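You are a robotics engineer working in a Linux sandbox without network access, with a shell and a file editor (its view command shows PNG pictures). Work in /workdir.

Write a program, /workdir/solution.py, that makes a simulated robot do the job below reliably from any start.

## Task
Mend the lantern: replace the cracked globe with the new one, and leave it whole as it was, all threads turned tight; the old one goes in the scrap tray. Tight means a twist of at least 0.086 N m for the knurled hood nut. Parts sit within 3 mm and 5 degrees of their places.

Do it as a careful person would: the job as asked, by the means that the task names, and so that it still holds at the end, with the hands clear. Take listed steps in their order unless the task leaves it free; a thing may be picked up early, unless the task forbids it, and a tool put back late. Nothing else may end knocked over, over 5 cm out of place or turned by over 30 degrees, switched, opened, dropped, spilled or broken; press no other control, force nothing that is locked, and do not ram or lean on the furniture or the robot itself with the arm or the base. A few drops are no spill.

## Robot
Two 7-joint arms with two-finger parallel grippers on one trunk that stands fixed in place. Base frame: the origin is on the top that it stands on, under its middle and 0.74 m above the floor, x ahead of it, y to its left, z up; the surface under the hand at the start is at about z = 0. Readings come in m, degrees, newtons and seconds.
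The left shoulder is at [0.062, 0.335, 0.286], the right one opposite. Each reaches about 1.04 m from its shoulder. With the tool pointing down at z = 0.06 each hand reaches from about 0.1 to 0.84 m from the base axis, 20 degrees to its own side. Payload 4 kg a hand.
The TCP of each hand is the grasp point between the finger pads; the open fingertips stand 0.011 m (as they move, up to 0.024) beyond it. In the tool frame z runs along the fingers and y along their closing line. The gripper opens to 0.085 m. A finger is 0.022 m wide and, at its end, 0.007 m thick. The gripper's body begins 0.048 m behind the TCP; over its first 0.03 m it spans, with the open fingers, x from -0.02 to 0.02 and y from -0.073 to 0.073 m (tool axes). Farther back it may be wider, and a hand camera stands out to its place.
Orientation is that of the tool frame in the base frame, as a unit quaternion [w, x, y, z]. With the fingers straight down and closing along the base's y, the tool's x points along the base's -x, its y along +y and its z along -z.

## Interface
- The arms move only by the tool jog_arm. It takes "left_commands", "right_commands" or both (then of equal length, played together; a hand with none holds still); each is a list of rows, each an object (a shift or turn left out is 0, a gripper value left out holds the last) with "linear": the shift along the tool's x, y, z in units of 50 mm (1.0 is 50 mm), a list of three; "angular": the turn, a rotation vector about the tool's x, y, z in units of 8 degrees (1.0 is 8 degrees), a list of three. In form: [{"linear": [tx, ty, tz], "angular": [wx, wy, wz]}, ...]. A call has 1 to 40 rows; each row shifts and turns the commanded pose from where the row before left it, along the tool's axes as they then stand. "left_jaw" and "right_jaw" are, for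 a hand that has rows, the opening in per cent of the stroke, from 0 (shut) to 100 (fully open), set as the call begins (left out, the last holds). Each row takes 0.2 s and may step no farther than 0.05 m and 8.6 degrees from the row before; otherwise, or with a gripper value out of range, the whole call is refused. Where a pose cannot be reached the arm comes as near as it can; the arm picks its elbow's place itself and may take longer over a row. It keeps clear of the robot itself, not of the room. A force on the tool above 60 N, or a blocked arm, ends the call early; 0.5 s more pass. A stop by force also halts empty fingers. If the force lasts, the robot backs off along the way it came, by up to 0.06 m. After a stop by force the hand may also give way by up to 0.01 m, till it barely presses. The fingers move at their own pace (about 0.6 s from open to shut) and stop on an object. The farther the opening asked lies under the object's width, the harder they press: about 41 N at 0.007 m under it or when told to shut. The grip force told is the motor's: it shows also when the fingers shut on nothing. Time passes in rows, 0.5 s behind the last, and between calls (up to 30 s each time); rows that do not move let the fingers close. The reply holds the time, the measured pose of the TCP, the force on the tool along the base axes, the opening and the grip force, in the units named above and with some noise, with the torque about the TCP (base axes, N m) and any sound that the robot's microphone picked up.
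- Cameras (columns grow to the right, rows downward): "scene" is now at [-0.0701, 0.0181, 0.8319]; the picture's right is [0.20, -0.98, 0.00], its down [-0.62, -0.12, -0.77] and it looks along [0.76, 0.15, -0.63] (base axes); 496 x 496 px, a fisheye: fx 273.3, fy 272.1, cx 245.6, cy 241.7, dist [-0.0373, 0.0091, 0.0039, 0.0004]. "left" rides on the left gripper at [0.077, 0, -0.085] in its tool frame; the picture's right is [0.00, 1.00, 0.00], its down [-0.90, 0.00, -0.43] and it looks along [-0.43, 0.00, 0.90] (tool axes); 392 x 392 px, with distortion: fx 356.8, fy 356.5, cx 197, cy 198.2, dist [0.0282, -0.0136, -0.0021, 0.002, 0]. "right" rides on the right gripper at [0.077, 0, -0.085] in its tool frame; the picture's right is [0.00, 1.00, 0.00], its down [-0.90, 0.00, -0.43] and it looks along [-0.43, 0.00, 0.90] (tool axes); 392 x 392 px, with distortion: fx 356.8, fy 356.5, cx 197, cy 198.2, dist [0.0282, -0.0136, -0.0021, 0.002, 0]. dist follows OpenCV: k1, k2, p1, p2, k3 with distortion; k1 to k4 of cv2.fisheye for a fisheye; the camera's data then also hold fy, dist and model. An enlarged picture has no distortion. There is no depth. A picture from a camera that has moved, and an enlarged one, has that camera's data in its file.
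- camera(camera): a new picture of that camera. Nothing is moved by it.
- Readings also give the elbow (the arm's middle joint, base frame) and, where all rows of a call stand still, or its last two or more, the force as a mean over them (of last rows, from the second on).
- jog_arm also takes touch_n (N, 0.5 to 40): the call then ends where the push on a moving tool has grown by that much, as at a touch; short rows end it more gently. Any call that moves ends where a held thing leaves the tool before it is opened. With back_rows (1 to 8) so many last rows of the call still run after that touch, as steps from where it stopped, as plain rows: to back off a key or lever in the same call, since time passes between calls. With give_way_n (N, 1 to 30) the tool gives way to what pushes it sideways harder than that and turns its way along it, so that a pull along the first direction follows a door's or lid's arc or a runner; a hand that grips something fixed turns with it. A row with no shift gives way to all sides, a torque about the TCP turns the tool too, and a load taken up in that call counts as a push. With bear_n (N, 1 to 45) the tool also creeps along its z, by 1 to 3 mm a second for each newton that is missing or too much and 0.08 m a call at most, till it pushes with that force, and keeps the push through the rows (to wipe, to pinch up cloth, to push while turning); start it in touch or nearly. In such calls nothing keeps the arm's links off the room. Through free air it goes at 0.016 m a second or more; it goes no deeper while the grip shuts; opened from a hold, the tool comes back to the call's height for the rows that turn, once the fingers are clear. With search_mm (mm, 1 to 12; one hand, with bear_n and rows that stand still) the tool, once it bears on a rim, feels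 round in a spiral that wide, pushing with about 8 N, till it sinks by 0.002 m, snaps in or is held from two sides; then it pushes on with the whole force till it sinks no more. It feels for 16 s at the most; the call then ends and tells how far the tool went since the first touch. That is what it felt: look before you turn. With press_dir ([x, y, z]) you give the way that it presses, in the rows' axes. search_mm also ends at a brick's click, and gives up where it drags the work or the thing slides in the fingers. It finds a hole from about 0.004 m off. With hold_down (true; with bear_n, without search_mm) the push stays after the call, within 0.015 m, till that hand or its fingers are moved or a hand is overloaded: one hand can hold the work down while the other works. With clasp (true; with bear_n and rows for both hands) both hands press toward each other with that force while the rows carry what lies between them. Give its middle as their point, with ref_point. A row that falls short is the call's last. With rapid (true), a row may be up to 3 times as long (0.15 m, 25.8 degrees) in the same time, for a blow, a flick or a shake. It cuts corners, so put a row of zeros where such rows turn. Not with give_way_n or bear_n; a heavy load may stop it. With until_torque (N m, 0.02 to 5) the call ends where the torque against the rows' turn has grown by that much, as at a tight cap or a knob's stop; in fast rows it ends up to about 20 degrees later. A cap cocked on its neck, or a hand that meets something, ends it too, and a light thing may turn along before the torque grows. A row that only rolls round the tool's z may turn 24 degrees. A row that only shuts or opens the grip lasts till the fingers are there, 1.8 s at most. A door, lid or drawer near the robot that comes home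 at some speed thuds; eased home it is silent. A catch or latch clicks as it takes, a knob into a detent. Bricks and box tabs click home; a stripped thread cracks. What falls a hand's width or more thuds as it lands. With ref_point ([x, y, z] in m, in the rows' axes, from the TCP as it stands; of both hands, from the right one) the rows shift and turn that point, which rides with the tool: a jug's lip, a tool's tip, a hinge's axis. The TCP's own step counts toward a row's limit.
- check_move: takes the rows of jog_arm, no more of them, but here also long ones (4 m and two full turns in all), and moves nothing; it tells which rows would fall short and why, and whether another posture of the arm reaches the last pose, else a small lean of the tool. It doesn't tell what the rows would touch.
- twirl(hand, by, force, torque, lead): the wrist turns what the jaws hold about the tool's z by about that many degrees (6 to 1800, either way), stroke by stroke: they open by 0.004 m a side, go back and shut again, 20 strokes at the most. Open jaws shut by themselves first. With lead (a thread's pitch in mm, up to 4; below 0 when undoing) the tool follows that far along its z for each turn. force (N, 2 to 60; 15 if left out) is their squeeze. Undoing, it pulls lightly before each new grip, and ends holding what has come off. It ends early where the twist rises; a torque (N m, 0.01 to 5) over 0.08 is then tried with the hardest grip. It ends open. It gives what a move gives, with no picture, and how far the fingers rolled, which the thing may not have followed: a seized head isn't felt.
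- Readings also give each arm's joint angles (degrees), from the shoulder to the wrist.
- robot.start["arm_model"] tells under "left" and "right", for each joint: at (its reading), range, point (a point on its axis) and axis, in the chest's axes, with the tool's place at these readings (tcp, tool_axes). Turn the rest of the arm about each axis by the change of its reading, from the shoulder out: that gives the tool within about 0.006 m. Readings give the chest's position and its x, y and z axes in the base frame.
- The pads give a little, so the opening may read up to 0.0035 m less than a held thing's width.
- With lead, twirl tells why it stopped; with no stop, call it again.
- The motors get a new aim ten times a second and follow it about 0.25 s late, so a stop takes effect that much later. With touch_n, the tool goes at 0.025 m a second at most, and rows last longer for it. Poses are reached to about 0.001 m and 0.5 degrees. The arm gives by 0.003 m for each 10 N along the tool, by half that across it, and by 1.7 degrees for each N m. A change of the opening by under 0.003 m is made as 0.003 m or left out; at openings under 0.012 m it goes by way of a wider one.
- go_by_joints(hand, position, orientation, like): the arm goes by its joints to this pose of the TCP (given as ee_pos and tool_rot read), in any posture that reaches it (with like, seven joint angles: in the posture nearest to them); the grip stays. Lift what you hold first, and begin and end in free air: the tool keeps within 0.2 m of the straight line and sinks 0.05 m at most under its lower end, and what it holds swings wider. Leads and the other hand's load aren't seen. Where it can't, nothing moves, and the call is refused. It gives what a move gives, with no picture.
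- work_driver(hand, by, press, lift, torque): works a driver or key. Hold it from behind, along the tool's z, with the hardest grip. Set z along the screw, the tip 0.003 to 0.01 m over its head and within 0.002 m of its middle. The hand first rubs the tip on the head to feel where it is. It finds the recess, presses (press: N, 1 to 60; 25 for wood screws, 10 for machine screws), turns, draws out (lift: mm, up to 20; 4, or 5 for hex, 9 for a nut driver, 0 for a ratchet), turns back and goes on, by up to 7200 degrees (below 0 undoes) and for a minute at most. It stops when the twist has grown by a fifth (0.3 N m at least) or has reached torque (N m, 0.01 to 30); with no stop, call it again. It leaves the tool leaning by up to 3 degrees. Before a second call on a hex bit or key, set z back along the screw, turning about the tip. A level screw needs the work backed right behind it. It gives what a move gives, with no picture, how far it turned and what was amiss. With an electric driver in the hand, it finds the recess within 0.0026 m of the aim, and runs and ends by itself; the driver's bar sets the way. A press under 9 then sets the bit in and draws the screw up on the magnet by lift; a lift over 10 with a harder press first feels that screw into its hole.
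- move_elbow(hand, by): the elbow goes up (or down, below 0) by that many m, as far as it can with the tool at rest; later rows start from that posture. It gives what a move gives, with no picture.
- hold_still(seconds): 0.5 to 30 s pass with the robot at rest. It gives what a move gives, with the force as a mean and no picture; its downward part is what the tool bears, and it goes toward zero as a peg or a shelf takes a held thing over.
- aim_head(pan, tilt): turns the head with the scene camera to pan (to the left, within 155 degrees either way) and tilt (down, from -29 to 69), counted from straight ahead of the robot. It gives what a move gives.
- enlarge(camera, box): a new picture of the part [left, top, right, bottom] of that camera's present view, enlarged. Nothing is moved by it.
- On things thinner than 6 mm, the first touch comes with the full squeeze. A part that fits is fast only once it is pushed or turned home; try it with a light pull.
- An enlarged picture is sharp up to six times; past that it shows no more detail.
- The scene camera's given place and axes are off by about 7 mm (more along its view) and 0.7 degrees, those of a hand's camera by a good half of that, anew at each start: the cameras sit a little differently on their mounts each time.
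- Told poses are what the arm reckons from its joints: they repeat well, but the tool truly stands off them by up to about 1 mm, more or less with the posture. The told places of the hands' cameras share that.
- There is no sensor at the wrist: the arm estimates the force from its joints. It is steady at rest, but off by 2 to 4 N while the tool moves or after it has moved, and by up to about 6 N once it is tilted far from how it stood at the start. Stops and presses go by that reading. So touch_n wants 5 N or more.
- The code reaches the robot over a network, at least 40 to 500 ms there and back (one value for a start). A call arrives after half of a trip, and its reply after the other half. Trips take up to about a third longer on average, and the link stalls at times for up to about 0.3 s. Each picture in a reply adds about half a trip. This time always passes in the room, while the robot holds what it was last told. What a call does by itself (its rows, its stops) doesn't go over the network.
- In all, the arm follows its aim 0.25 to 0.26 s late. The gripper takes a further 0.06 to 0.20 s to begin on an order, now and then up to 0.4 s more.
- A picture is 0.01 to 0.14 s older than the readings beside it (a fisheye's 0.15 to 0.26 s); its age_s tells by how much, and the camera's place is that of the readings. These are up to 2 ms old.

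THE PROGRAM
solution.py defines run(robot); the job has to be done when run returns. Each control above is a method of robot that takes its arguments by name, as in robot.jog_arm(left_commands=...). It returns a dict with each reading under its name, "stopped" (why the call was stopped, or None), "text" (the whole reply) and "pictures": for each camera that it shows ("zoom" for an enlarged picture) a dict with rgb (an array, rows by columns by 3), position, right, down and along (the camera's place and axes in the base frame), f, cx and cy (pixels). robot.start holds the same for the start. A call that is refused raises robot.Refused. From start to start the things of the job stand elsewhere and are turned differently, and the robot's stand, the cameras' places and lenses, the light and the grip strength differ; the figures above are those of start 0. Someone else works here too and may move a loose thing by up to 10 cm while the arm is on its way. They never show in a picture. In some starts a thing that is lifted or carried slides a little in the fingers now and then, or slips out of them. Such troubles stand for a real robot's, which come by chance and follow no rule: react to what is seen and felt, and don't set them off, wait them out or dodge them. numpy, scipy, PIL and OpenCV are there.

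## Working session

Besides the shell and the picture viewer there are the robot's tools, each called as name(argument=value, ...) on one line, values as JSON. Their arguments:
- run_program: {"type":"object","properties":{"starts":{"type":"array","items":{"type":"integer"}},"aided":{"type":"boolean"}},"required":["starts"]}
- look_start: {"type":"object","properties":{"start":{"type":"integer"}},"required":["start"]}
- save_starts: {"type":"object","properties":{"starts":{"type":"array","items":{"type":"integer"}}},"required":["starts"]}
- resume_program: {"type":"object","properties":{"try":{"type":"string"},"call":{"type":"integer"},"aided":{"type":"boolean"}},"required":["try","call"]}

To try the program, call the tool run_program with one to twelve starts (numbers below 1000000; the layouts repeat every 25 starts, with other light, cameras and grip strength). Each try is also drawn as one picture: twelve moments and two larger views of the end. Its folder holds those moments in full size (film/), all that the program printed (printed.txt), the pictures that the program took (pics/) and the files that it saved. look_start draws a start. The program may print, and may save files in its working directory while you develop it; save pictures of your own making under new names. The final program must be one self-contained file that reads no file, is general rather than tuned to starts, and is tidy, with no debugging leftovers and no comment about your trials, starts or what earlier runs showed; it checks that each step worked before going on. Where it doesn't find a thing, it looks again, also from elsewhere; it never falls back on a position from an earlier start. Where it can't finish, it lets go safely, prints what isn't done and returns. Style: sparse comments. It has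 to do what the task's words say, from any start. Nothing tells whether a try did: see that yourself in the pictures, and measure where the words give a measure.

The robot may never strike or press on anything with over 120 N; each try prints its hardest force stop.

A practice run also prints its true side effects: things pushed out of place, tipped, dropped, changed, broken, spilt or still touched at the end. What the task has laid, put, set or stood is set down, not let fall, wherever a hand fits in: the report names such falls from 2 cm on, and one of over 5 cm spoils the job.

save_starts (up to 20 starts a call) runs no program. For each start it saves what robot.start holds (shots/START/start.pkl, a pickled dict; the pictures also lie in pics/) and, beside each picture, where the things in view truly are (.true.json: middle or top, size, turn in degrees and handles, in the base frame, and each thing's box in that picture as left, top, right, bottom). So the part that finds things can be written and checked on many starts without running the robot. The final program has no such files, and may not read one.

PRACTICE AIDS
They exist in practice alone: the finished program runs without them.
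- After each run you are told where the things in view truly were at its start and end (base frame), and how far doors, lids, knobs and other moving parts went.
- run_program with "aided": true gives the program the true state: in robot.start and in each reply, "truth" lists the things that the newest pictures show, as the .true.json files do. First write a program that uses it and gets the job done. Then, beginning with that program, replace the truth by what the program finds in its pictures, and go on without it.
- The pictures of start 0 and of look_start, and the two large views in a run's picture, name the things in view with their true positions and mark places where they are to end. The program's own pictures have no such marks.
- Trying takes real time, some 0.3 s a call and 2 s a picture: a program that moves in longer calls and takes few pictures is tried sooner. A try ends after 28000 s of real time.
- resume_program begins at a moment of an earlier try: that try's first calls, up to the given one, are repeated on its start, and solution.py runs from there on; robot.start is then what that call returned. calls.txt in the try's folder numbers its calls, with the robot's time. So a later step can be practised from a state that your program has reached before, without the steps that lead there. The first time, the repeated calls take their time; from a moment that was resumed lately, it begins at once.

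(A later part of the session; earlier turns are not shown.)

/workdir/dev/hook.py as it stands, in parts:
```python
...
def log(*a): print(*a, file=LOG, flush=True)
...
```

run_program(starts=[0,8,1,21], aided=true)

```text
start 0: the program ran to its end; ended at 710 s after 289 calls; force stops 0; side effects: none; picture: runs/019_start0/film.png
truly, at the start (base frame, m): lantern burner middle [0.404, 0.038, 0.089], turned -91.0 degrees; new globe middle [0.413, 0.283, 0.033], turned 56.0 degrees; globe guard middle [0.404, 0.038, 0.11], turned -91.0 degrees; lantern hood middle [0.404, 0.038, 0.155], turned -91.0 degrees; knurled hood nut middle [0.404, 0.038, 0.175], turned -91.0 degrees; cracked globe middle [0.404, 0.038, 0.109], turned -91.0 degrees; scrap tray top [0.36, -0.27, 0.004], turned -90.0 degrees; scrap tray middle [0.36, -0.27, 0.013], turned -90.0 degrees
truly, at the end (base frame, m): lantern burner middle [0.404, 0.039, 0.089], turned -164.0 degrees; new globe middle [0.403, 0.038, 0.109], turned -16.0 degrees; globe guard middle [0.404, 0.039, 0.11], turned -157.0 degrees; lantern hood middle [0.403, 0.04, 0.155], turned -164.0 degrees; knurled hood nut middle [0.404, 0.039, 0.175], turned 31.0 degrees; cracked globe middle [0.36, -0.278, 0.037], turned -90.0 degrees; scrap tray top [0.36, -0.27, 0.004], turned -90.0 degrees
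truly, parts that move: starch caddy lid turns from 0 (shut) to 105 (open) degrees: -0 at the start, -0 to -0 on the way, -0 at the end
trying again: something is in the way of the nut

start 8: the program ran to its end; ended at 26 s after 11 calls; force stops 0; side effects: none; picture: runs/019_start8/film.png
truly, at the start (base frame, m): lantern burner middle [0.683, 0.056, 0.089], turned -172.0 degrees; new globe middle [0.876, 0.07, 0.033], turned 134.0 degrees; globe guard middle [0.683, 0.056, 0.11], turned -172.0 degrees; lantern hood middle [0.683, 0.056, 0.155], turned -172.0 degrees; knurled hood nut middle [0.683, 0.056, 0.175], turned -172.0 degrees; cracked globe middle [0.683, 0.056, 0.109], turned -172.0 degrees; scrap tray top [0.23, -0.01, 0.004], turned -180.0 degrees; lantern leaflet middle [0.504, -0.278, 0.133], turned 164.0 degrees
truly, at the end (base frame, m): lantern burner middle [0.683, 0.056, 0.089], turned -172.0 degrees; new globe middle [0.876, 0.07, 0.033], turned 134.0 degrees; globe guard middle [0.683, 0.056, 0.11], turned -172.0 degrees; lantern hood middle [0.683, 0.056, 0.155], turned -172.0 degrees; knurled hood nut middle [0.683, 0.056, 0.175], turned -172.0 degrees; cracked globe middle [0.683, 0.056, 0.109], turned -172.0 degrees; scrap tray top [0.23, -0.01, 0.004], turned -180.0 degrees
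trying again: no hand can bring the nut to the table
trying again: no hand can bring the nut to the table
trying again: no hand can bring the nut to the table
trying again: no hand can bring the nut to the table
trying again: no hand can bring the nut to the table
trying again: no hand can bring the nut to the table
trying again: no hand can bring the nut to the table
trying again: no hand can bring the nut to the table
trying again: no hand can bring the nut to the table
trying again: no hand can bring the nut to the table
trying again: no hand can bring the nut to the table
trying again: no hand can bring the nut to the table
not done: the nut could not be brought to the table

start 1: the program ran to its end; ended at 1025 s after 385 calls; force stops 0; side effects: none; picture: runs/019_start1/film.png
truly, at the start (base frame, m): lantern burner middle [0.239, 0.01, 0.089], turned -88.0 degrees; new globe middle [0.19, 0.368, 0.033], turned 32.0 degrees; globe guard middle [0.239, 0.01, 0.11], turned -88.0 degrees; lantern hood middle [0.239, 0.01, 0.155], turned -88.0 degrees; knurled hood nut middle [0.239, 0.01, 0.175], turned -88.0 degrees; scrap tray top [0.26, -0.37, 0.004], turned -90.0 degrees; lantern leaflet middle [0.503, -0.171, 0.133], turned -95.0 degrees; scrap tray middle [0.26, -0.37, 0.013], turned -90.0 degrees; starch caddy lid middle [0.209, 0.513, 0.094], turned to -0.0 degrees (shut 0.0, open 105.0)
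truly, at the end (base frame, m): lantern burner middle [0.261, 0.042, 0.089], turned 50.0 degrees; lantern hood middle [0.261, 0.043, 0.155], turned 54.0 degrees; knurled hood nut middle [0.261, 0.042, 0.175], turned -70.0 degrees; cracked globe middle [0.258, -0.367, 0.037], turned -101.0 degrees; scrap tray top [0.26, -0.37, 0.004], turned -90.0 degrees; lantern leaflet middle [0.503, -0.171, 0.133], turned -95.0 degrees
truly, parts that move: starch caddy lid turns from 0 (shut) to 105 (open) degrees: -0 at the start, -0 to -0 on the way, -0 at the end
not done: the nut does not go down

start 21: the program ran to its end; ended at 562 s after 232 calls; force stops 0; side effects: none; picture: runs/019_start21/film.png
truly, at the start (base frame, m): lantern burner middle [0.393, -0.091, 0.089], turned 22.0 degrees; new globe middle [0.067, 0.133, 0.033], turned -51.0 degrees; globe guard middle [0.393, -0.091, 0.11], turned 22.0 degrees; lantern hood middle [0.393, -0.091, 0.155], turned 22.0 degrees; knurled hood nut middle [0.393, -0.091, 0.175], turned 22.0 degrees; cracked globe middle [0.393, -0.091, 0.109], turned 22.0 degrees; scrap tray top [0.72, 0.01, 0.004], turned 0.0 degrees; lantern leaflet middle [0.422, 0.307, 0.133], turned -5.0 degrees
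truly, at the end (base frame, m): lantern burner middle [0.393, -0.091, 0.089], turned 21.0 degrees; new globe middle [0.393, -0.091, 0.109], turned -51.0 degrees; globe guard middle [0.393, -0.091, 0.11], turned 21.0 degrees; lantern hood middle [0.393, -0.091, 0.155], turned 21.0 degrees; knurled hood nut middle [0.393, -0.091, 0.181], turned -91.0 degrees; cracked globe middle [0.711, 0.013, 0.037], turned 47.0 degrees; scrap tray top [0.72, 0.01, 0.004], turned 0.0 degrees; scrap tray middle [0.72, 0.01, 0.013], turned 0.0 degrees; lantern leaflet middle [0.422, 0.307, 0.133], turned -5.0 degrees
truly, parts that move: starch caddy lid turns from 0 (shut) to 105 (open) degrees: -0 at the start, -0 to -0 on the way, -0 at the end
trying again: the nut has slipped out
not done: stopped in row 1 (left hand): the held thing left the tool; the commanded pose is now the measured one
```

```bash
cd /workdir; grep -v '^  pic\|^   fit' runs/019_start0/log.txt | sed -e 's/ j \[.*\] el/ el/' | cut -c1-210 | sed -n 1,150p
```

```text
8.3 go_by 0 ((hand, left)) [0.0, 0.0, 0.0] [0.0, 0.0] F [0.6, -0.6, -0.2] Tz -0.29 g 0.0852 0.0 el 0.00 
16.5 go_by 0 ((hand, right)) [0.0, 0.0, 0.0] [0.0, 0.0] F [0.5, -0.6, -0.1] Tz -0.27 g 0.0852 0.0 el 0.00 
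17.9 aim_h 0 ((pan, 0), (tilt, 62)) [0.0, 0.0, 0.0] [0.0, 0.0] F [0.6, -0.7, -0.1] Tz -0.27 g 0.0852 0.0 el 0.00 
   TRUE B[0.404, 0.038, 0.089] y-91.0 t0; N[0.413, 0.283, 0.033] y56.0 t0; G[0.404, 0.038, 0.11] y-91.0 t0; H[0.404, 0.038, 0.155] y-91.0 t0; K[0.404, 0.038, 0.175] y-91.0 t0; O[0.404, 0.038, 0.109] y-91.0 t0
  = confirm (new globe, View, [0.42, 0.28, 0.0]) -> True
  = search_from_head (new globe) -> True
  = stroke (left) -> (-165.6823, 84.3177)
  = stroke (right) -> (-78.327, 171.673)
>> bring (nut, table)
  = route (nut, table) -> (left, 0, table, [0.275, -0.075, 0.0])
>> pick (nut, left, 0)
>> use (left)
28.4 go_by 0 ((hand, left)) [0.4084, 0.1729, 0.4451] [-25.2, 0.1] F [-1.0, 0.3, -1.5] Tz 0.07 g 0.0852 0.1 el 0.00 
  = stroke (left, [0.411, 0.035, 0.24]) -> (-165.6823, 84.3177)
30.9 jog_a 8  [0.4115, 0.035, 0.2403] [-40.6, -0.3] F [-0.4, 0.4, -1.4] Tz 0.06 g 0.0852 0.0 el 0.02 
   TRUE F[0.657, -0.129, 0.133] y-98.0 t0; T[0.36, -0.27, 0.013] y-90.0 t0
  = see (BASE, [0.411, 0.035, 0.0], 0.04) -> [0.4036, 0.0385, 0.0]
  = stroke (left, [0.4036, 0.0385, 0.24]) -> (-165.9581, 84.0419)
  = stroke (left, [0.4036, 0.0385, 0.24]) -> (-165.9581, 84.0419)
32.1 jog_a 1  [0.4043, 0.0384, 0.2408] [-41.0, 0.2] F [-0.7, 0.6, -0.7] Tz 0.07 g 0.0852 0.1 el 0.02 
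36.5 jog_a 17  [0.4033, 0.0381, 0.2407] [84.1, 0.1] F [0.3, 0.1, -1.5] Tz -0.05 g 0.0852 0.1 el 0.04 
44.5 jog_a 35  [0.4036, 0.0381, 0.2402] [-165.9, 0.4] F [-0.5, -1.2, 0.2] Tz 0.14 g 0.0852 0.0 el 0.08 
   CAL ([0.4031, 0.0381, 0.0], [2.5823, 2.3156, -2.7396, -0.214, 0.3347, 0.1119], 0.0002)
>> unscrew ()
  = stroke (left) -> (-166.0347, 83.9653)
46.3 jog_a 1 ((left_jaw, 70.59)) [0.4032, 0.0383, 0.2209] [-165.8, -0.1] F [-1.0, 0.2, -2.4] Tz 0.17 g 0.0604 0.0 el 0.08 
  = see (BASE, [0.4031, 0.0381, 0.0], 0.015) -> [0.4033, 0.0378, 0.0]
  = see (NUT, [0.4033, 0.0378, 0.168], 0.004, xyz) -> [0.4031, 0.0377, 0.1688]
47.7 jog_a 1  [0.403, 0.0385, 0.2199] [-166.3, -0.2] F [0.4, -0.5, -2.0] Tz 0.21 g 0.0604 0.1 el 0.08 
49.4 jog_a 5 ((touch_n, 6)) [0.4032, 0.0365, 0.1969] [-165.8, -0.1] F [1.1, -0.8, -1.6] Tz 0.19 g 0.0604 0.1 el 0.08 
  = feel ([0.4031, 0.0377, 0.1968, -166.0347, 0.0], 0.005) -> 0.0001
  = see (NUT, [0.4031, 0.0377, 0.1688], 0.005) -> [0.403, 0.0379, 0.1688]
50.5 jog_a 1  [0.4029, 0.0384, 0.1971] [-166.4, -0.1] F [0.4, -0.9, -0.4] Tz 0.14 g 0.0604 0.0 el 0.08 
51.3 jog_a 1  [0.4033, 0.0376, 0.1965] [-165.9, 0.1] F [1.4, -0.5, -1.3] Tz 0.04 g 0.0604 0.0 el 0.08 
64.8 twirl 0 ((hand, left), (by, -240.0), (force, 20), (lead, -1.25)) [0.4033, 0.0385, 0.197] [74.1, 0.1] F [0.8, -0.3, -1.6] Tz 0.1 g 0.0391 0.2 el 0.05 ['fingers rolled: -240.0', 'strokes: 2']
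68.8 jog_a 13  [0.4039, 0.0378, 0.1972] [-166.2, -0.0] F [-0.1, 0.5, -1.6] Tz 0.05 g 0.0391 0.1 el 0.29 
   TRUE K[0.404, 0.038, 0.176] y142.0 t0
  = see (NUT, [0.4033, 0.0385, 0.169], 0.004, xyz) -> [0.4032, 0.0377, 0.1695]
70.0 jog_a 1  [0.4026, 0.0379, 0.1968] [-165.7, -0.2] F [1.4, 1.0, -1.3] Tz -0.03 g 0.0391 0.1 el 0.29 
70.8 jog_a 1  [0.4029, 0.0382, 0.198] [-165.7, 0.1] F [1.6, 0.9, -1.3] Tz 0.01 g 0.0391 0.0 el 0.29 
71.7 jog_a 1  [0.4039, 0.0379, 0.1978] [-166.3, 0.1] F [-0.2, 0.1, -2.5] Tz -0.04 g 0.0391 0.0 el 0.29 
  = regrip_nut (-166.0347) -> 0.1695
84.9 twirl 0 ((hand, left), (by, -240.0), (force, 20), (lead, -1.25)) [0.4032, 0.0376, 0.1982] [73.7, -0.1] F [1.0, 0.5, -2.3] Tz 0.04 g 0.0408 0.1 el 0.05 ['fingers rolled: -240.0', 'strokes: 2']
89.2 jog_a 12  [0.4029, 0.0378, 0.1984] [-166.2, 0.2] F [-0.5, 1.3, -1.5] Tz 0.05 g 0.0408 0.0 el 0.31 
   TRUE K[0.404, 0.038, 0.176] y22.0 t0
  = see (NUT, [0.4032, 0.0376, 0.1702], 0.004, xyz) -> [0.4032, 0.0377, 0.1702]
  = regrip_nut (-166.0347) -> 0.1702
102.7 twirl 0 ((hand, left), (by, -240.0), (force, 20), (lead, -1.25)) [0.4034, 0.0388, 0.1988] [73.8, -0.2] F [0.0, 0.9, -2.7] Tz 0.11 g 0.0404 0.1 el 0.07 ['fingers rolled: -240.0', 'strokes: 2']
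107.0 jog_a 12  [0.4037, 0.0392, 0.1991] [-166.1, 0.2] F [-0.2, 0.0, -1.3] Tz 0.07 g 0.0404 0.0 el 0.31 
   TRUE K[0.404, 0.038, 0.177] y-97.0 t0
  = see (NUT, [0.4034, 0.0388, 0.1708], 0.004, xyz) -> [0.4032, 0.0379, 0.171]
108.2 jog_a 1  [0.4029, 0.0375, 0.1989] [-165.9, -0.3] F [0.2, 0.3, -1.1] Tz -0.02 g 0.0404 0.2 el 0.31 
109.0 jog_a 1  [0.4033, 0.0377, 0.199] [-165.9, 0.2] F [0.0, 0.6, -1.7] Tz 0.01 g 0.0404 0.1 el 0.31 
  = regrip_nut (-166.0347) -> 0.171
122.2 twirl 0 ((hand, left), (by, -240.0), (force, 20), (lead, -1.25)) [0.4033, 0.0386, 0.1991] [74.0, -0.3] F [-0.7, -0.1, -2.4] Tz 0.04 g 0.0379 0.0 el 0.07 ['fingers rolled: -240.0', 'strokes: 2']
126.6 jog_a 13  [0.4035, 0.0388, 0.1992] [-166.1, 0.3] F [-0.2, -0.7, -3.9] Tz -0.01 g 0.0379 0.1 el 0.31 
   TRUE K[0.404, 0.038, 0.178] y142.0 t0
  = see (NUT, [0.4033, 0.0386, 0.1711], 0.004, xyz) -> [0.4031, 0.0378, 0.1716]
127.7 jog_a 1  [0.4028, 0.0372, 0.1999] [-165.9, -0.2] F [-1.2, 0.8, -3.4] Tz -0.01 g 0.0379 0.1 el 0.31 
128.5 jog_a 1  [0.4038, 0.0383, 0.1997] [-165.9, 0.2] F [-0.3, 1.5, -2.6] Tz -0.05 g 0.0379 0.1 el 0.31 
129.4 jog_a 1  [0.4024, 0.0373, 0.1993] [-166.4, -0.4] F [0.3, 0.5, -2.8] Tz 0.1 g 0.0379 0.1 el 0.31 
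  = regrip_nut (-166.0347) -> 0.1716
142.5 twirl 0 ((hand, left), (by, -240.0), (force, 20), (lead, -1.25)) [0.4033, 0.0384, 0.2001] [73.7, -0.1] F [-0.7, 0.5, -1.5] Tz -0.06 g 0.0408 0.1 el 0.07 ['fingers rolled: -240.0', 'strokes: 2']
146.8 jog_a 12  [0.4035, 0.0382, 0.2003] [-166.3, -0.1] F [0.3, 1.6, -2.1] Tz 0.08 g 0.0404 0.0 el 0.31 
   TRUE K[0.404, 0.038, 0.178] y21.0 t0
  = see (NUT, [0.4033, 0.0384, 0.1721], 0.004, xyz) -> [0.4034, 0.0377, 0.1721]
148.0 jog_a 1  [0.4035, 0.0383, 0.2006] [-166.0, -0.1] F [0.3, 1.6, -2.3] Tz 0.09 g 0.0408 0.1 el 0.31 
148.9 jog_a 1  [0.4038, 0.0369, 0.1996] [-166.0, 0.3] F [-0.1, 1.1, -1.7] Tz 0.02 g 0.0408 0.1 el 0.31 
149.7 jog_a 1  [0.4029, 0.0382, 0.2002] [-166.0, -0.3] F [0.8, -0.2, -0.5] Tz -0.02 g 0.0408 0.0 el 0.31 
  = regrip_nut (-166.0347) -> 0.1721
162.8 twirl 0 ((hand, left), (by, -240.0), (force, 20), (lead, -1.25)) [0.4032, 0.0382, 0.2006] [74.2, 0.2] F [0.1, -0.2, -0.6] Tz 0.05 g 0.0404 0.1 el 0.07 ['fingers rolled: -240.0', 'strokes: 2']
167.2 jog_a 13  [0.4035, 0.0383, 0.2003] [-166.4, -0.1] F [-0.3, -0.9, -1.5] Tz 0.11 g 0.0404 0.1 el 0.32 
   TRUE K[0.404, 0.038, 0.179] y-98.0 t0
  = see (NUT, [0.4032, 0.0382, 0.1726], 0.004, xyz) -> [0.4033, 0.0377, 0.173]
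168.3 jog_a 1  [0.4028, 0.0373, 0.2018] [-165.6, -0.2] F [-0.4, 0.7, -1.8] Tz -0.05 g 0.0404 0.0 el 0.31 
169.2 jog_a 1  [0.4037, 0.0383, 0.2004] [-166.1, 0.5] F [-0.2, -0.4, -2.5] Tz 0.05 g 0.0404 0.1 el 0.32 
170.0 jog_a 1  [0.4035, 0.0374, 0.2016] [-166.2, -0.2] F [0.4, 0.0, -1.8] Tz -0.1 g 0.0404 0.0 el 0.31 
  = regrip_nut (-166.0347) -> 0.173
182.8 twirl 0 ((hand, left), (by, -240.0), (force, 20), (lead, -1.25)) [0.4032, 0.038, 0.2019] [74.2, 0.1] F [0.5, -0.8, -2.0] Tz 0.06 g 0.0379 0.1 el 0.07 ['fingers rolled: -240.0', 'strokes: 2']
187.2 jog_a 13  [0.4034, 0.0382, 0.2021] [-166.1, 0.1] F [0.0, 0.6, -2.5] Tz 0.09 g 0.0379 0.0 el 0.30 
   TRUE K[0.404, 0.038, 0.18] y142.0 t0
  = see (NUT, [0.4032, 0.038, 0.1739], 0.004, xyz) -> [0.4032, 0.0376, 0.1734]
188.4 jog_a 1  [0.4033, 0.0372, 0.2007] [-166.0, 0.1] F [0.1, 1.1, -1.7] Tz 0.08 g 0.0379 0.1 el 0.30 
189.3 jog_a 1  [0.4034, 0.0374, 0.2018] [-166.0, -0.5] F [-0.7, 2.1, -2.0] Tz -0.09 g 0.0379 0.0 el 0.30 
190.1 jog_a 1  [0.4025, 0.0383, 0.2018] [-166.0, 0.1] F [-0.2, 1.3, -0.9] Tz 0.0 g 0.0379 0.0 el 0.30 
  = regrip_nut (-166.0347) -> 0.1734
203.4 twirl 0 ((hand, left), (by, -240.0), (force, 20), (lead, -1.25)) [0.4034, 0.0389, 0.2021] [73.7, -0.2] F [0.4, 0.8, 0.4] Tz 0.05 g 0.0408 0.1 el 0.06 ['fingers rolled: -240.0', 'strokes: 2']
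207.8 jog_a 12  [0.4036, 0.0392, 0.2022] [-165.9, -0.0] F [0.4, -0.4, -0.3] Tz 0.19 g 0.0404 0.0 el 0.31 
   TRUE K[0.404, 0.038, 0.18] y21.0 t0
  = see (NUT, [0.4034, 0.0389, 0.1741], 0.004, xyz) -> [0.403, 0.0377, 0.1743]
208.9 jog_a 1  [0.4027, 0.0376, 0.2021] [-165.6, -0.1] F [0.3, -1.0, -1.1] Tz 0.11 g 0.0404 0.0 el 0.31 
  = regrip_nut (-166.0347) -> 0.1743
221.7 twirl 0 ((hand, left), (by, -240.0), (force, 20), (lead, -1.25)) [0.4035, 0.0389, 0.2029] [74.2, 0.1] F [0.8, 0.6, 0.3] Tz 0.06 g 0.0408 0.0 el 0.06 ['fingers rolled: -240.0', 'strokes: 2']
226.0 jog_a 13  [0.4032, 0.0387, 0.2027] [-166.3, -0.1] F [-0.8, 0.1, -2.1] Tz 0.03 g 0.0404 0.0 el 0.31 
   TRUE K[0.404, 0.038, 0.181] y-98.0 t0
  = see (NUT, [0.4035, 0.0389, 0.1749], 0.004, xyz) -> [0.4032, 0.0376, 0.1746]
227.2 jog_a 1  [0.4029, 0.0377, 0.2027] [-165.6, 0.0] F [-0.4, -0.4, -1.7] Tz 0.19 g 0.0408 0.0 el 0.31 
  = regrip_nut (-166.0347) -> 0.1746
238.2 twirl 0 ((hand, left), (by, -240.0), (force, 20), (lead, -1.25)) [0.4037, 0.0384, 0.2085] [74.2, -0.2] F [0.6, 0.8, -2.4] Tz -0.04 g 0.0248 41.2 el 0.07 ['fingers rolled: -240.0', 'strokes: 2', 'stopped: 
239.0 jog_a 1  [0.4038, 0.0386, 0.2215] [74.2, -0.3] F [-0.6, -0.3, -0.5] Tz -0.02 g 0.0248 40.8 el 0.06 
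>> put (nut, table, [0.275, -0.075, 0.0])
245.8 jog_a 29  [0.2744, -0.0748, 0.0961] [-85.7, -0.2] F [1.0, 0.0, -2.8] Tz 0.11 g 0.0248 40.7 el 0.20 
   TRUE K[0.275, -0.075, 0.074] y-18.0 t1
  = see_held () -> ([0.2743, -0.0742, 0.0675], 0.0)
246.9 jog_a 1  [0.2756, -0.0761, 0.0961] [-85.5, -0.3] F [0.8, 0.1, -3.4] Tz 0.09 g 0.0248 40.4 el 0.20 
248.5 jog_a 24 ((touch_n, 6)) [0.2756, -0.0762, 0.0752] [-85.7, -0.3] F [0.4, -0.2, -0.9] Tz 0.07 g 0.0 27.4 el 0.20 ['stopped in row 6 (left hand): the held thing left the tool; the commanded pose is now the m
249.3 jog_a 1  [0.2755, -0.076, 0.0783] [-85.5, -0.2] F [-0.2, -1.2, -1.1] Tz -0.03 g 0.0 27.5 el 0.20 
252.7 jog_a 20 ((touch_n, 6)) [0.2752, -0.0761, 0.0368] [-85.7, -0.2] F [-0.2, 0.2, -0.3] Tz 0.19 g 0.0 27.0 el 0.19 ["stopped in row 13 (left hand): the force on the tool changed by as much as was asked; the c
253.5 jog_a 1  [0.2754, -0.0756, 0.0398] [-85.5, -0.2] F [-0.7, -0.6, -2.2] Tz 0.02 g 0.0 27.4 el 0.19 
254.8 jog_a 10 ((touch_n, 6)) [0.2748, -0.0761, 0.0369] [-85.9, -0.1] F [-1.2, -0.7, -1.7] Tz 0.12 g 0.0 27.4 el 0.19 ["stopped in row 3 (left hand): the force on the tool changed by as much as was asked; the c
  = feel ([0.2751, -0.0756, 0.0286, -85.7037, -0.246], 0.004, 0.005) -> 0.0083
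!! trying again: something is in the way of the nut
>> back_off ()
256.7 jog_a 6  [0.2755, -0.0758, 0.1076] [-85.9, -0.1] F [0.7, 1.1, -3.6] Tz -0.06 g 0.0 27.5 el 0.19 
>> search (nut)
>> use (left)
259.8 jog_a 12  [0.2759, -0.0774, 0.2698] [-152.9, 0.3] F [-0.5, -0.8, -1.2] Tz 0.02 g 0.0 28.1 el 0.23 
   TRUE K[0.277, -0.073, 0.007] y-17.0 t0
  = confirm (nut, View, [0.2748, -0.0736, 0.0]) -> True
>> bring (hood, table)
  = route (hood, table) -> (left, 0, table, [0.2071, 0.0781, 0.0])
>> pick (hood, left, 0)
>> use (left)
262.8 jog_a 6 ((left_jaw, 80.0)) [0.4024, 0.0386, 0.2288] [-152.8, 0.3] F [-1.1, 0.8, -1.9] Tz -0.08 g 0.0679 0.0 el 0.26 
  = see (BASE, [0.4033, 0.0378, 0.0], 0.015) -> [0.4035, 0.0379, 0.0]
  = see (HOOD, [0.4035, 0.0379, 0.142], 0.004, xy) -> [0.4034, 0.0375, 0.142]
264.2 jog_a 1  [0.4032, 0.0378, 0.229] [-152.8, -0.4] F [-0.3, 1.4, -1.7] Tz 0.05 g 0.0679 0.1 el 0.26 
266.9 jog_a 10 ((touch_n, 6)) [0.4034, 0.0378, 0.1817] [-152.8, -0.4] F [0.3, 0.7, -1.7] Tz 0.12 g 0.0679 0.1 el 0.27 
  = feel ([0.4034, 0.0375, 0.182, -152.9288, 0.0], 0.005) -> -0.0003
  = see (HOOD, [0.4034, 0.0375, 0.142], 0.005) -> [0.4037, 0.0379, 0.142]
268.8 jog_a 3 ((left_jaw, 23.53)) [0.4035, 0.0381, 0.1821] [-152.8, 0.1] F [0.8, 0.0, -1.0] Tz 0.12 g 0.0331 41.1 el 0.27 
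270.3 jog_a 4  [0.4035, 0.038, 0.229] [-152.7, -0.1] F [0.3, -0.3, -2.7] Tz -0.04 g 0.0331 40.9 el 0.26 
>> put (hood, table, [0.2071, 0.0781, 0.0])
274.0 jog_a 14  [0.2071, 0.079, 0.11] [-153.3, 0.1] F [-0.9, 0.5, -3.0] Tz 0.03 g 0.0331 40.8 el 0.26 
   TRUE H[0.207, 0.078, 0.083] y-91.0 t0
  = see_held () -> ([0.2071, 0.0786, 0.0707], 0.0)
275.2 jog_a 1  [0.2071, 0.0789, 0.1101] [-153.3, 0.1] F [-1.1, 0.8, -3.0] Tz 0.01 g 0.0331 41.5 el 0.26 
280.5 jog_a 26 ((touch_n, 6)) [0.207, 0.0779, 0.0407] [-153.2, 0.2] F [-0.2, 0.8, -0.3] Tz 0.1 g 0.0331 40.6 el 0.25 ["stopped in row 23 (left hand): the force on the tool changed by as much as was asked; the c
  = feel ([0.2071, 0.0785, 0.0393, -153.2894, 0.085], 0.004, 0.005) -> 0.0014
282.0 jog_a 3 ((left_jaw, 62.35)) [0.207, 0.0779, 0.0407] [-153.2, 0.2] F [0.2, 0.7, -0.9] Tz 0.08 g 0.0528 0.1 el 0.25 
283.6 jog_a 5  [0.2074, 0.078, 0.1112] [-153.2, 0.2] F [1.6, 1.6, -1.7] Tz -0.05 g 0.0528 0.1 el 0.25 
   TRUE H[0.208, 0.077, 0.014] y-91.0 t0
  = see (HOOD, [0.2071, 0.0781, 0.0], 0.008) -> [0.2074, 0.0777, 0.0]
>> bring (guard, table)
  = route (guard, table) -> (left, 0, table, [0.5371, 0.1981, 0.0])
>> pick (guard, left, 0)
>> use (left)
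286.9 jog_a 10 ((left_jaw, 100.0)) [0.4035, 0.038, 0.2571] [-153.2, 0.3] F [-0.7, -0.9, -1.6] Tz 0.05 g 0.0848 0.1 el 0.25 
  = see (BASE, [0.4035, 0.0379, 0.0], 0.015) -> [0.4038, 0.038, 0.0]
  = see (GUARD, [0.4038, 0.038, 0.076], 0.004, xy) -> [0.404, 0.0377, 0.076]
```

```bash
cd /workdir && cat > dev/lg.sh <<'E'
#!/bin/bash
# compact log view: lg.sh run [sed range]
grep -v '^  pic\|^   fit\|= stroke\|>> use\|= regrip' /workdir/runs/$1/log.txt | sed -e 's/ j \[[^]]*\] el/ el/' -e 's/the commanded pose is.*//' -e 's/the force on the tool changed by as much as was asked/TOUCH/' -e 's/stopped in row/row/' -e 's/(\(left\|right\) hand)//' -e 's/(hand, [a-z]*), //' -e 's/, (force, 20), (lead, [-0-9.]*)//' -e 's/fingers rolled/rolled/' -e 's/jog_a /j/' -e 's/\[0\./[./g' -e 's/, 0\./ ./g' -e 's/, -0\./ -./g' -e 's/, / /g' | cut -c1-${3:-200} | sed -n "${2:-1,\$}p"
E
chmod +x dev/lg.sh; dev/lg.sh 019_start0 | awk '/>> put \(nut lantern/{f=1} f' | cut -c1-190; dev/lg.sh 019_start0 | grep 'feel\|see_held\|sits\|TRUE\|>> p' | sed -n 20,70p | cut -c1-160
```

```text
>> put (nut lantern [.4032 .0381 .168])
468.2 j27  [.4037 .0369 .2197] [83.8 .2] F [-0.4 .4 -3.2] Tz 0.11 g 0.0268 40.3 el 0.05 
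   TRUE K[.405 .037 .198] y127.0 t0
  = see (BASE [.4032 .0381 .0] .015) -> [.4035 .038 .0]
  = see (ROD [.4035 .038 .0] .004) -> [.4041 .0424 .0]
  = see_held () -> ([.4041 .0374 .1919] .0)
469.9 j1  [.4037 .0428 .2103] [83.8 .1] F [.1 1.1 -2.3] Tz 0.19 g 0.0268 41.6 el 0.05 
470.7 j1  [.4046 .0415 .2117] [83.8 .1] F [.7 .3 -2.4] Tz -0.09 g 0.0268 40.2 el 0.05 
471.5 j1  [.4036 .0412 .2105] [83.8 .1] F [-0.4 .3 -2.8] Tz -0.05 g 0.0268 41.5 el 0.05 
473.7 j10 ((touch_n 6)) [.4039 .0419 .2049] [83.8 .1] F [1.0 .4 -1.5] Tz 0.12 g 0.0268 40.5 el 0.05 ["row 8 : TOUCH; the commanded pose now lies on the row's line as far along as th"]
474.6 j1  [.4036 .042 .2079] [83.7 .1] F [1.4 -1.0 -3.4] Tz -0.08 g 0.0268 40.6 el 0.05 
476.7 j9 ((touch_n 6)) [.4039 .0415 .2049] [83.8 .2] F [1.4 .2 -3.3] Tz -0.06 g 0.0268 41.0 el 0.05 ["row 8 : TOUCH; the commanded pose now lies on the row's line as far along as th"]
  = feel ([.4037 .0419 .2023 83.8384 .1531] .003 .004) -> 0.0026
477.8 j2  [.4034 .0416 .2197] [84.2 .1] F [-0.7 .6 -2.7] Tz -0.05 g 0.0268 40.8 el 0.05 
   TRUE K[.404 .041 .198] y128.0 t0
  = see (BASE [.4035 .038 .0] .015) -> [.4033 .0381 .0]
   TRUE K[.404 .041 .198] y127.0 t0
  = see (ROD [.4033 .0381 .0] .004) -> None
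  = see_held () -> ([.4034 .0417 .1917] .0)
479.5 j1  [.4036 .0385 .2107] [83.8 .2] F [1.2 .6 -2.8] Tz 0.02 g 0.0268 40.6 el 0.05 
480.3 j1  [.4036 .0373 .2108] [84.2 .2] F [1.6 .8 -2.1] Tz 0.0 g 0.0268 40.7 el 0.05 
481.2 j1  [.4034 .0383 .2115] [84.3 .1] F [1.3 .7 -2.2] Tz -0.03 g 0.0268 41.0 el 0.05 
484.0 j10 ((touch_n 6)) [.4034 .0383 .2023] [84.3 .1] F [.8 .7 -1.1] Tz 0.07 g 0.0268 41.1 el 0.05 ["row 10 : TOUCH; the commanded pose now lies on the row's line as far along as t"]
  = feel ([.4033 .038 .2025 84.162 .0686] .003 .004) -> -0.0002
>> run_down ()
493.6 twirl 0 ((by 205.0)) [.4027 .0381 .2014] [-120.8 -.1] F [.5 1.0 -2.0] Tz 0.03 g 0.0408 0.0 el 0.13 ['rolled: 205.0' 'strokes: 2']
497.0 j11  [.402 .0375 .201] [84.3 .2] F [1.3 2.4 -2.8] Tz 0.06 g 0.0408 0.0 el 0.26 
   TRUE K[.404 .038 .18] y-78.0 t0
  = see (NUT [.4027 .0381 .1734] .004 xyz) -> [.4036 .0384 .1744]
498.1 j1  [.4044 .0388 .2027] [83.5 .1] F [-0.7 1.0 -1.6] Tz 0.01 g 0.0408 0.0 el 0.26 
499.0 j1  [.4034 .0389 .2022] [84.0 -.4] F [-0.3 2.0 -2.4] Tz -0.03 g 0.0408 0.0 el 0.26 
499.8 j1  [.4034 .0377 .2023] [84.0 .2] F [.2 1.2 -2.8] Tz -0.05 g 0.0408 0.0 el 0.26 
509.7 twirl 0 ((by 205.0)) [.4039 .0381 .202] [-120.9 -.1] F [.1 -.1 -1.0] Tz 0.01 g 0.0379 0.0 el 0.01 ['rolled: 205.0' 'strokes: 2']
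513.3 j11  [.4036 .0378 .2025] [84.1 .2] F [.6 .7 -2.4] Tz 0.0 g 0.0379 0.1 el 0.28 
   TRUE K[.404 .038 .18] y82.0 t0
  = see (NUT [.4039 .0381 .174] .004 xyz) -> [.4036 .0382 .1737]
514.5 j1  [.4039 .0393 .2013] [83.9 .1] F [-0.7 .8 -2.5] Tz -0.02 g 0.0379 0.0 el 0.28 
515.4 j1  [.4039 .0381 .2015] [83.9 -.4] F [.3 .5 -1.9] Tz -0.05 g 0.0379 0.0 el 0.28 
525.2 twirl 0 ((by 205.0)) [.403 .0377 .2012] [-121.1 .3] F [1.8 .9 -1.5] Tz -0.06 g 0.0408 0.0 el 0.00 ['rolled: 205.0' 'strokes: 2']
528.8 j11  [.4029 .0377 .2014] [84.3 -.2] F [.6 -.2 -2.9] Tz -0.15 g 0.0408 0.1 el 0.26 
   TRUE K[.404 .038 .179] y-123.0 t0
  = see (NUT [.403 .0377 .1732] .004 xyz) -> [.4033 .0384 .1731]
530.1 j1  [.4035 .0384 .201] [83.4 -.3] F [.7 1.1 -2.6] Tz -0.08 g 0.0408 0.0 el 0.26 
540.0 twirl 0 ((by 205.0)) [.4024 .0377 .1999] [-121.4 -.1] F [.8 -.6 -2.3] Tz -0.02 g 0.0379 0.0 el 0.01 ['rolled: 205.0' 'strokes: 2']
543.7 j11  [.4029 .0375 .2] [84.1 -.1] F [1.5 .3 -2.9] Tz -0.02 g 0.0379 0.1 el 0.28 
   TRUE K[.404 .038 .179] y36.0 t0
  = see (NUT [.4024 .0377 .1719] .004 xyz) -> [.4035 .0385 .173]
544.9 j1  [.4029 .0387 .2008] [83.8 -.2] F [-0.1 .2 -2.3] Tz 0.0 g 0.0379 0.0 el 0.28 
545.7 j1  [.4038 .0386 .2016] [83.8 -.2] F [.4 -.6 -2.6] Tz -0.06 g 0.0379 0.0 el 0.28 
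546.6 j1  [.4036 .0382 .2009] [83.8 .4] F [.3 .2 -2.1] Tz 0.14 g 0.0379 0.0 el 0.28 
556.4 twirl 0 ((by 205.0)) [.4033 .0375 .2] [-120.7 -.3] F [1.6 .7 -2.7] Tz -0.23 g 0.0408 0.0 el 0.00 ['rolled: 205.0' 'strokes: 2']
560.0 j11  [.4028 .0374 .2004] [84.0 .4] F [.6 1.0 -3.3] Tz -0.1 g 0.0408 0.0 el 0.26 
   TRUE K[.404 .038 .178] y-169.0 t0
  = see (NUT [.4033 .0375 .172] .004 xyz) -> [.4035 .0383 .1721]
561.2 j1  [.4036 .0387 .2001] [83.8 -.2] F [1.6 .8 -3.0] Tz 0.0 g 0.0408 0.0 el 0.26 
562.0 j1  [.4036 .0387 .2001] [83.8 -.2] F [1.7 .8 -3.0] Tz 0.0 g 0.0408 0.0 el 0.26 
562.9 j1  [.4036 .0373 .1999] [83.7 .6] F [1.6 .3 -2.6] Tz -0.08 g 0.0408 0.1 el 0.26 
572.5 twirl 0 ((by 205.0)) [.4042 .0379 .1992] [-121.1 -.0] F [1.3 .4 -1.9] Tz 0.03 g 0.0379 0.0 el 0.01 ['rolled: 205.0' 'strokes: 2']
576.1 j11  [.4043 .0376 .1991] [84.4 .6] F [.1 -.6 -1.4] Tz -0.08 g 0.0379 0.0 el 0.29 
   TRUE H[.403 .038 .155] y-91.0 t0; K[.404 .038 .178] y-8.0 t0
  = see (NUT [.4042 .0379 .1712] .004 xyz) -> [.4035 .0383 .1719]
577.3 j1  [.4034 .0394 .1998] [83.5 -.5] F [.6 .7 -1.2] Tz -0.01 g 0.0379 0.1 el 0.29 
578.1 j1  [.4031 .0379 .2001] [84.2 .1] F [.9 .5 -2.5] Tz 0.01 g 0.0379 0.0 el 0.29 
579.0 j1  [.4031 .0377 .2001] [84.2 .1] F [.9 .4 -2.5] Tz 0.01 g 0.0379 0.0 el 0.29 
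588.8 twirl 0 ((by 205.0)) [.4033 .038 .1996] [-121.2 -.0] F [.8 .5 -1.9] Tz -0.05 g 0.0408 0.1 el 0.00 ['rolled: 205.0' 'strokes: 2']
592.4 j11  [.4036 .0377 .1997] [84.1 .1] F [.3 .1 -2.1] Tz 0.01 g 0.0408 0.0 el 0.28 
   TRUE H[.404 .038 .155] y-91.0 t0; K[.404 .038 .177] y146.0 t0
  = see (NUT [.4033 .038 .1716] .004 xyz) -> [.4037 .0384 .1713]
593.7 j1  [.4042 .039 .1989] [83.8 .1] F [-0.2 .4 .7] Tz -0.04 g 0.0408 0.1 el 0.28 
594.6 j1  [.4025 .0382 .1987] [83.9 .1] F [2.1 .6 -.2] Tz 0.0 g 0.0408 0.0 el 0.28 
595.4 j1  [.404 .0387 .2001] [83.9 .1] F [.9 -.2 -1.4] Tz -0.09 g 0.0408 0.1 el 0.28 
605.3 twirl 0 ((by 205.0)) [.4032 .0375 .1993] [-120.8 .1] F [.7 1.1 -.9] Tz -0.1 g 0.0379 0.0 el 0.00 ['rolled: 205.0' 'strokes: 2']
608.9 j11  [.403 .0369 .1999] [84.4 -.1] F [.4 .6 -1.5] Tz 0.06 g 0.0379 0.1 el 0.26 
   TRUE K[.404 .038 .176] y-53.0 t0
  = see (NUT [.4032 .0375 .1713] .004 xyz) -> [.4035 .0381 .1706]
610.1 j1  [.4032 .0383 .1983] [83.7 -.1] F [.8 .1 -1.2] Tz 0.1 g 0.0379 0.2 el 0.26 
610.9 j1  [.4032 .0382 .1986] [84.0 -.1] F [.7 -.4 -1.1] Tz 0.15 g 0.0379 0.1 el 0.26 
620.8 twirl 0 ((by 205.0)) [.4033 .0378 .1978] [-120.9 -.1] F [1.4 1.7 -2.3] Tz 0.01 g 0.0408 0.1 el 0.01 ['rolled: 205.0' 'strokes: 2']
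624.4 j11  [.4025 .0384 .1976] [83.9 .3] F [1.5 .3 -2.0] Tz 0.0 g 0.0408 0.1 el 0.28 
   TRUE K[.404 .038 .176] y102.0 t0
  = see (NUT [.4033 .0378 .1698] .004 xyz) -> [.4036 .0381 .1701]
625.5 j1  [.404 .0378 .1982] [83.8 -.3] F [1.5 .3 -2.2] Tz 0.1 g 0.0408 0.2 el 0.28 
626.4 j1  [.4038 .0378 .198] [83.8 -.3] F [.9 .1 -1.6] Tz 0.03 g 0.0408 0.0 el 0.28 
636.6 twirl 0 ((by 205.0)) [.4032 .038 .1974] [-121.0 -.0] F [.7 1.6 -2.0] Tz 0.0 g 0.0379 0.1 el 0.00 ['rolled: 205.0' 'strokes: 2']
640.2 j11  [.4032 .0377 .1975] [84.3 .3] F [.8 1.3 -2.0] Tz -0.18 g 0.0379 0.0 el 0.26 
   TRUE K[.404 .038 .175] y-98.0 t0
  = see (NUT [.4032 .038 .1694] .004 xyz) -> [.4033 .0384 .1698]
641.3 j1  [.4031 .0387 .1972] [84.0 -.2] F [1.7 1.4 -1.9] Tz -0.09 g 0.0379 0.1 el 0.26 
642.1 j1  [.4042 .0386 .1982] [83.5 -.3] F [1.3 -.1 -2.7] Tz -0.14 g 0.0379 0.1 el 0.26 
643.0 j1  [.4032 .0388 .1985] [84.1 .3] F [1.3 -.3 -4.0] Tz 0.05 g 0.0379 0.1 el 0.26 
659.5 twirl 0 ((by 205.0)) [.4033 .0379 .1971] [-60.3 -.0] F [1.0 1.9 -1.5] Tz 0.08 g 0.0404 0.1 el 0.09 ['rolled: 205.0' 'strokes: 2']
662.3 j8  [.403 .037 .1977] [83.8 .3] F [.0 .8 -3.1] Tz -0.04 g 0.0404 0.1 el 0.26 
   TRUE B[.404 .038 .089] y-111.0 t0; N[.405 .038 .109] y36.0 t0; G[.405 .038 .11] y-104.0 t0; H[.404 .038 .155] y-112.0 t0; K[.404 .038 .175] y84.0 t0
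  = see (NUT [.4033 .0379 .1691] .004 xyz) -> [.4032 .0387 .1692]
663.4 j1  [.4031 .0397 .1962] [84.0 -.3] F [.7 .7 -1.9] Tz -0.09 g 0.0404 0.2 el 0.26 
664.5 j1  [.4032 .0384 .1975] [84.0 .3] F [.0 .7 -2.5] Tz -0.04 g 0.0404 0.0 el 0.26 
665.4 j1  [.4039 .0386 .1973] [84.0 -.2] F [1.2 1.1 -2.1] Tz -0.07 g 0.0404 0.1 el 0.26 
695.8 twirl 0 ((by 205.0)) [.4028 .039 .1957] [53.7 -.6] F [2.0 1.0 -2.0] Tz 0.06 g 0.04 0.0 el 0.20 ['rolled: 92.0' 'strokes: 4' 'stopped: it turns too hard or the strokes slip at about 0.3
>> tighten ()
697.3 j3 ((left_jaw 17.65)) [.4027 .0389 .1957] [53.7 -.6] F [1.9 1.0 -1.9] Tz 0.06 g 0.0248 36.5 el 0.20 
699.0 j25 ((bear_n 10) (until_torque .2)) [.4028 .0391 .1954] [52.5 -.8] F [.7 .2 -3.0] Tz -0.15 g 0.0252 37.0 el 0.20 ['row 6 : the torque grew by the amount asked; 
700.7 j3 ((left_jaw 70.59)) [.4028 .0391 .1954] [52.5 -.8] F [.6 .2 -3.0] Tz -0.06 g 0.06 0.1 el 0.20 
701.9 j3  [.4023 .0397 .22] [52.5 -.8] F [1.7 1.7 -2.1] Tz -0.22 g 0.06 0.1 el 0.19 
705.6 j15  [.4117 .1711 .4203] [-24.7 .1] F [-0.9 -.5 -1.7] Tz -0.05 g 0.06 0.0 el 0.07 
709.4 go_by 0 ((hand left)) [.3594 .2824 .8414] [-9.8 59.8] F [3.1 -1.8 -2.5] Tz -0.11 g 0.06 0.1 el 0.00 
  = feel ([.4034 .0375 .182 -152.9288 .0] .005) -> -0.0003
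>> put (hood table [.2071 .0781 .0])
   TRUE H[.207 .078 .083] y-91.0 t0
  = see_held () -> ([.2071 .0786 .0707] .0)
  = feel ([.2071 .0785 .0393 -153.2894 .085] .004 .005) -> 0.0014
   TRUE H[.208 .077 .014] y-91.0 t0
>> pick (guard left 0)
  = feel ([.404 .0377 .144 -153.1776 .0] .005) -> 0.0003
>> put (guard table [.5371 .1981 .0])
   TRUE G[.539 .199 .103] y49.0 t0
  = see_held () -> ([.5374 .1985 .0701] .0)
  = feel ([.5364 .1979 .067 -13.0982 -.0131] .004 .005) -> 0.0014
   TRUE G[.539 .197 .034] y49.0 t0
>> pick (cracked globe left 0)
  = feel ([.403 .0379 .136 -13.0984 .0] .005) -> 0.0004
>> put (cracked globe tray [.3571 -.2769 .004])
   TRUE O[.36 -.277 .106] y-91.0 t0
  = see_held () -> ([.3578 -.2772 .0746] .0)
  = feel ([.3562 -.2771 .0639 -13.0981 -.2278] .004 .005) -> 0.0002
   TRUE O[.36 -.278 .037] y-90.0 t0
>> pick (new globe left 0)
  = feel ([.4121 .283 .06 -13.0984 .0] .005) -> -0.0007
>> put (new globe lantern [.4034 .038 .076])
   TRUE N[.405 .038 .221] y56.0 t1
  = see_held () -> ([.4038 .0379 .1898] .0)
  = feel ([.4021 .038 .1346 -13.0977 .2016] .003 .004) -> 0.001
   TRUE N[.405 .038 .109] y56.0 t0
  = sits_right (new globe) -> True
>> pick (guard left 0)
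  = feel ([.5375 .1967 .068 -16.2172 .0] .005) -> 0.0002
>> put (guard lantern [.4031 .0382 .076])
   TRUE G[.403 .038 .222] y-85.0 t0
  = see_held () -> ([.4024 .0377 .1895] .0)
  = feel ([.4047 .0387 .1429 -156.683 -.0695] .003 .004) -> 0.0017
   TRUE G[.405 .038 .11] y-84.0 t0
  = sits_right (guard) -> True
>> pick (hood left 0)
  = feel ([.2071 .0784 .04 -60.5375 .0] .005) -> -0.0005
>> put (hood lantern [.4037 .038 .142])
   TRUE H[.405 .036 .203] y-91.0 t0
  = see_held () -> ([.4039 .0358 .191] .0)
  = feel ([.4026 .0386 .1803 -60.4136 .0828] .003 .004) -> 0.0006
   TRUE H[.404 .038 .155] y-91.0 t0
  = sits_right (hood) -> True
>> pick (nut left 0)
  = feel ([.2758 -.073 .028 -60.2587 .0] .005) -> -0.0004
>> put (nut lantern [.4032 .0381 .168])
   TRUE K[.405 .037 .198] y127.0 t0
  = see_held () -> ([.4041 .0374 .1919] .0)
  = feel ([.4037 .0419 .2023 83.8384 .1531] .003 .004) -> 0.0026
   TRUE K[.404 .041 .198] y128.0 t0
```

```bash
cd /workdir && dev/lg.sh 019_start21 | awk '/>> pick \(nut/{c++} c>=2' | cut -c1-220; echo ======; dev/lg.sh 019_start1 | awk '/>> put \(nut lantern/{f=1} f' | grep -v ' j1 \| j11 '| cut -c1-190 | sed -n '1,14p;36,60p'
```

```text
>> pick (nut left 0)
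543.7 j11 ((left_jaw 70.59)) [.355 -.2419 .0984] [-83.1 .3] F [.2 .5 .8] Tz 0.04 g 0.0607 0.0 el 0.11 
  = see (NUT [.3553 -.2416 .0] .035) -> [.3556 -.2417 .0]
548.0 j15 ((touch_n 6)) [.3548 -.2421 .028] [-83.1 -.3] F [-0.3 2.3 2.5] Tz 0.3 g 0.0604 0.0 el 0.12 
  = feel ([.3556 -.2417 .028 -83.0389 .0] .005) -> 0.0
  = see (NUT [.3556 -.2417 .0] .005) -> [.3556 -.2417 .0]
549.6 j1  [.3557 -.2418 .0277] [-83.1 .2] F [-0.1 1.5 1.5] Tz 0.19 g 0.0607 0.0 el 0.12 
551.6 j3 ((left_jaw 17.65)) [.3556 -.242 .0279] [-83.1 .2] F [-0.4 1.4 1.6] Tz 0.19 g 0.0252 37.8 el 0.12 
553.7 j6  [.3546 -.2414 .0984] [-83.2 -.2] F [.6 1.2 -.6] Tz 0.09 g 0.0252 38.2 el 0.11 
>> put (nut lantern [.3933 -.0907 .168])
560.2 j28  [.3948 -.0905 .2199] [73.2 -.1] F [.3 1.0 .7] Tz 0.12 g 0.0144 0.2 el 0.05 
   TRUE K[.393 -.091 .181] y-91.0 t0
  = see (BASE [.3933 -.0907 .0] .015) -> [.3932 -.0909 .0]
  = see (ROD [.3932 -.0909 .0] .004) -> None
!! trying again: the nut has slipped out
>> back_off ()
562.1 j4  [.3943 -.0907 .2218] [73.0 -.1] F [1.5 1.0 .0] Tz 0.13 g 0.0151 0.0 el 0.05 ['row 1 : the held thing left the tool; 
!! not done: row 1 : the held thing left the tool; 
======
>> put (nut lantern [.2396 .0092 .168])
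487.0 j29  [.2396 .009 .2195] [63.5 -.1] F [.0 -.4 -.9] Tz 0.0 g 0.0252 36.4 el 0.06 
   TRUE K[.24 .01 .199] y175.0 t0
  = see (BASE [.2396 .0092 .0] .015) -> [.2398 .0103 .0]
  = see (ROD [.2398 .0103 .0] .004) -> [.2419 .0146 .0]
  = see_held () -> ([.2401 .0103 .1932] .0)
491.9 j10 ((touch_n 6)) [.2416 .0135 .2042] [63.3 -.1] F [.6 -.2 .8] Tz 0.01 g 0.0252 36.5 el 0.06 ["row 7 : TOUCH; the commanded pose now lies on the row's line as far along as th"]
494.4 j9 ((touch_n 6)) [.2416 .0135 .2042] [63.3 -.1] F [-0.1 .4 -.3] Tz 0.09 g 0.0252 36.1 el 0.06 ["row 6 : TOUCH; the commanded pose now lies on the row's line as far along as th"]
  = feel ([.2414 .0133 .2008 63.5002 -.0743] .003 .004) -> 0.0034
495.3 j2  [.2414 .0139 .2195] [63.9 .0] F [-0.6 .1 -.7] Tz 0.07 g 0.0252 36.5 el 0.06 
   TRUE K[.242 .015 .199] y175.0 t0
  = see (BASE [.2398 .0103 .0] .015) -> [.2402 .0102 .0]
  = see (ROD [.2402 .0102 .0] .004) -> [.2352 .0129 .0]
  = see_held () -> ([.2421 .0151 .1926] .0)
   TRUE B[.239 .012 .089] y-88.0 t0; N[.238 .011 .109] y30.0 t0; G[.238 .012 .11] y-90.0 t0; H[.238 .011 .155] y-84.0 t0; K[.239 .012 .18] y-29.0 t0
  = see (NUT [.2385 .0111 .173] .004 xyz) -> [.2402 .0146 .1743]
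547.4 twirl 0 ((by 205.0)) [.237 .0103 .2022] [-140.0 -.3] F [.0 -.5 .4] Tz 0.08 g 0.0407 0.1 el 0.01 ['rolled: 205.0' 'strokes: 2']
   TRUE N[.239 .011 .109] y30.0 t0; H[.239 .011 .155] y-84.0 t0; K[.239 .012 .18] y126.0 t0
  = see (NUT [.237 .0103 .1742] .004 xyz) -> [.2394 .0142 .1735]
568.4 twirl 0 ((by 205.0)) [.2383 .0116 .2022] [-140.2 -.6] F [1.1 -.5 .0] Tz 0.07 g 0.0379 0.0 el 0.01 ['rolled: 205.0' 'strokes: 2']
   TRUE K[.239 .012 .179] y-73.0 t0
  = see (NUT [.2383 .0116 .1742] .004 xyz) -> [.2389 .0144 .1727]
590.1 twirl 0 ((by 205.0)) [.2386 .0115 .2012] [-139.7 .2] F [-0.2 -.7 .5] Tz 0.02 g 0.0407 0.1 el 0.01 ['rolled: 205.0' 'strokes: 2']
   TRUE K[.239 .012 .179] y82.0 t0
  = see (NUT [.2386 .0115 .1732] .004 xyz) -> [.2394 .0145 .1725]
606.0 twirl 0 ((by 205.0)) [.2386 .0128 .201] [-141.1 .3] F [.9 .4 .2] Tz 0.01 g 0.0379 0.1 el 0.01 ['rolled: 205.0' 'strokes: 2']
   TRUE K[.239 .012 .178] y-118.0 t0
  = see (NUT [.2386 .0128 .173] .004 xyz) -> [.2394 .0146 .1721]
621.8 twirl 0 ((by 205.0)) [.2379 .0121 .1993] [-141.5 -.3] F [.6 -.2 -.7] Tz -0.01 g 0.0407 0.1 el 0.00 ['rolled: 205.0' 'strokes: 2']
   TRUE H[.238 .011 .155] y-84.0 t0; K[.239 .012 .178] y37.0 t0
  = see (NUT [.2379 .0121 .1713] .004 xyz) -> [.2391 .0146 .1714]
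643.9 twirl 0 ((by 205.0)) [.2369 .0106 .1989] [-140.0 -.4] F [.7 .2 .8] Tz 0.13 g 0.0379 0.0 el 0.01 ['rolled: 205.0' 'strokes: 2']
   TRUE N[.238 .011 .109] y30.0 t0; K[.239 .012 .177] y-163.0 t0
  = see (NUT [.2369 .0106 .1709] .004 xyz) -> [.2393 .0149 .1718]
666.0 twirl 0 ((by 205.0)) [.2376 .0114 .1994] [-140.0 -.3] F [.3 -.8 -.1] Tz 0.0 g 0.0407 0.1 el 0.01 ['rolled: 205.0' 'strokes: 2']
   TRUE N[.239 .011 .109] y30.0 t0; H[.239 .011 .155] y-84.0 t0; K[.239 .012 .176] y-8.0 t0
  = see (NUT [.2376 .0114 .1714] .004 xyz) -> [.2393 .0148 .1708]
687.8 twirl 0 ((by 205.0)) [.2382 .012 .1993] [-140.5 -.2] F [.7 -.5 .6] Tz 0.03 g 0.0379 0.1 el 0.01 ['rolled: 205.0' 'strokes: 2']
   TRUE K[.239 .012 .176] y151.0 t0
```

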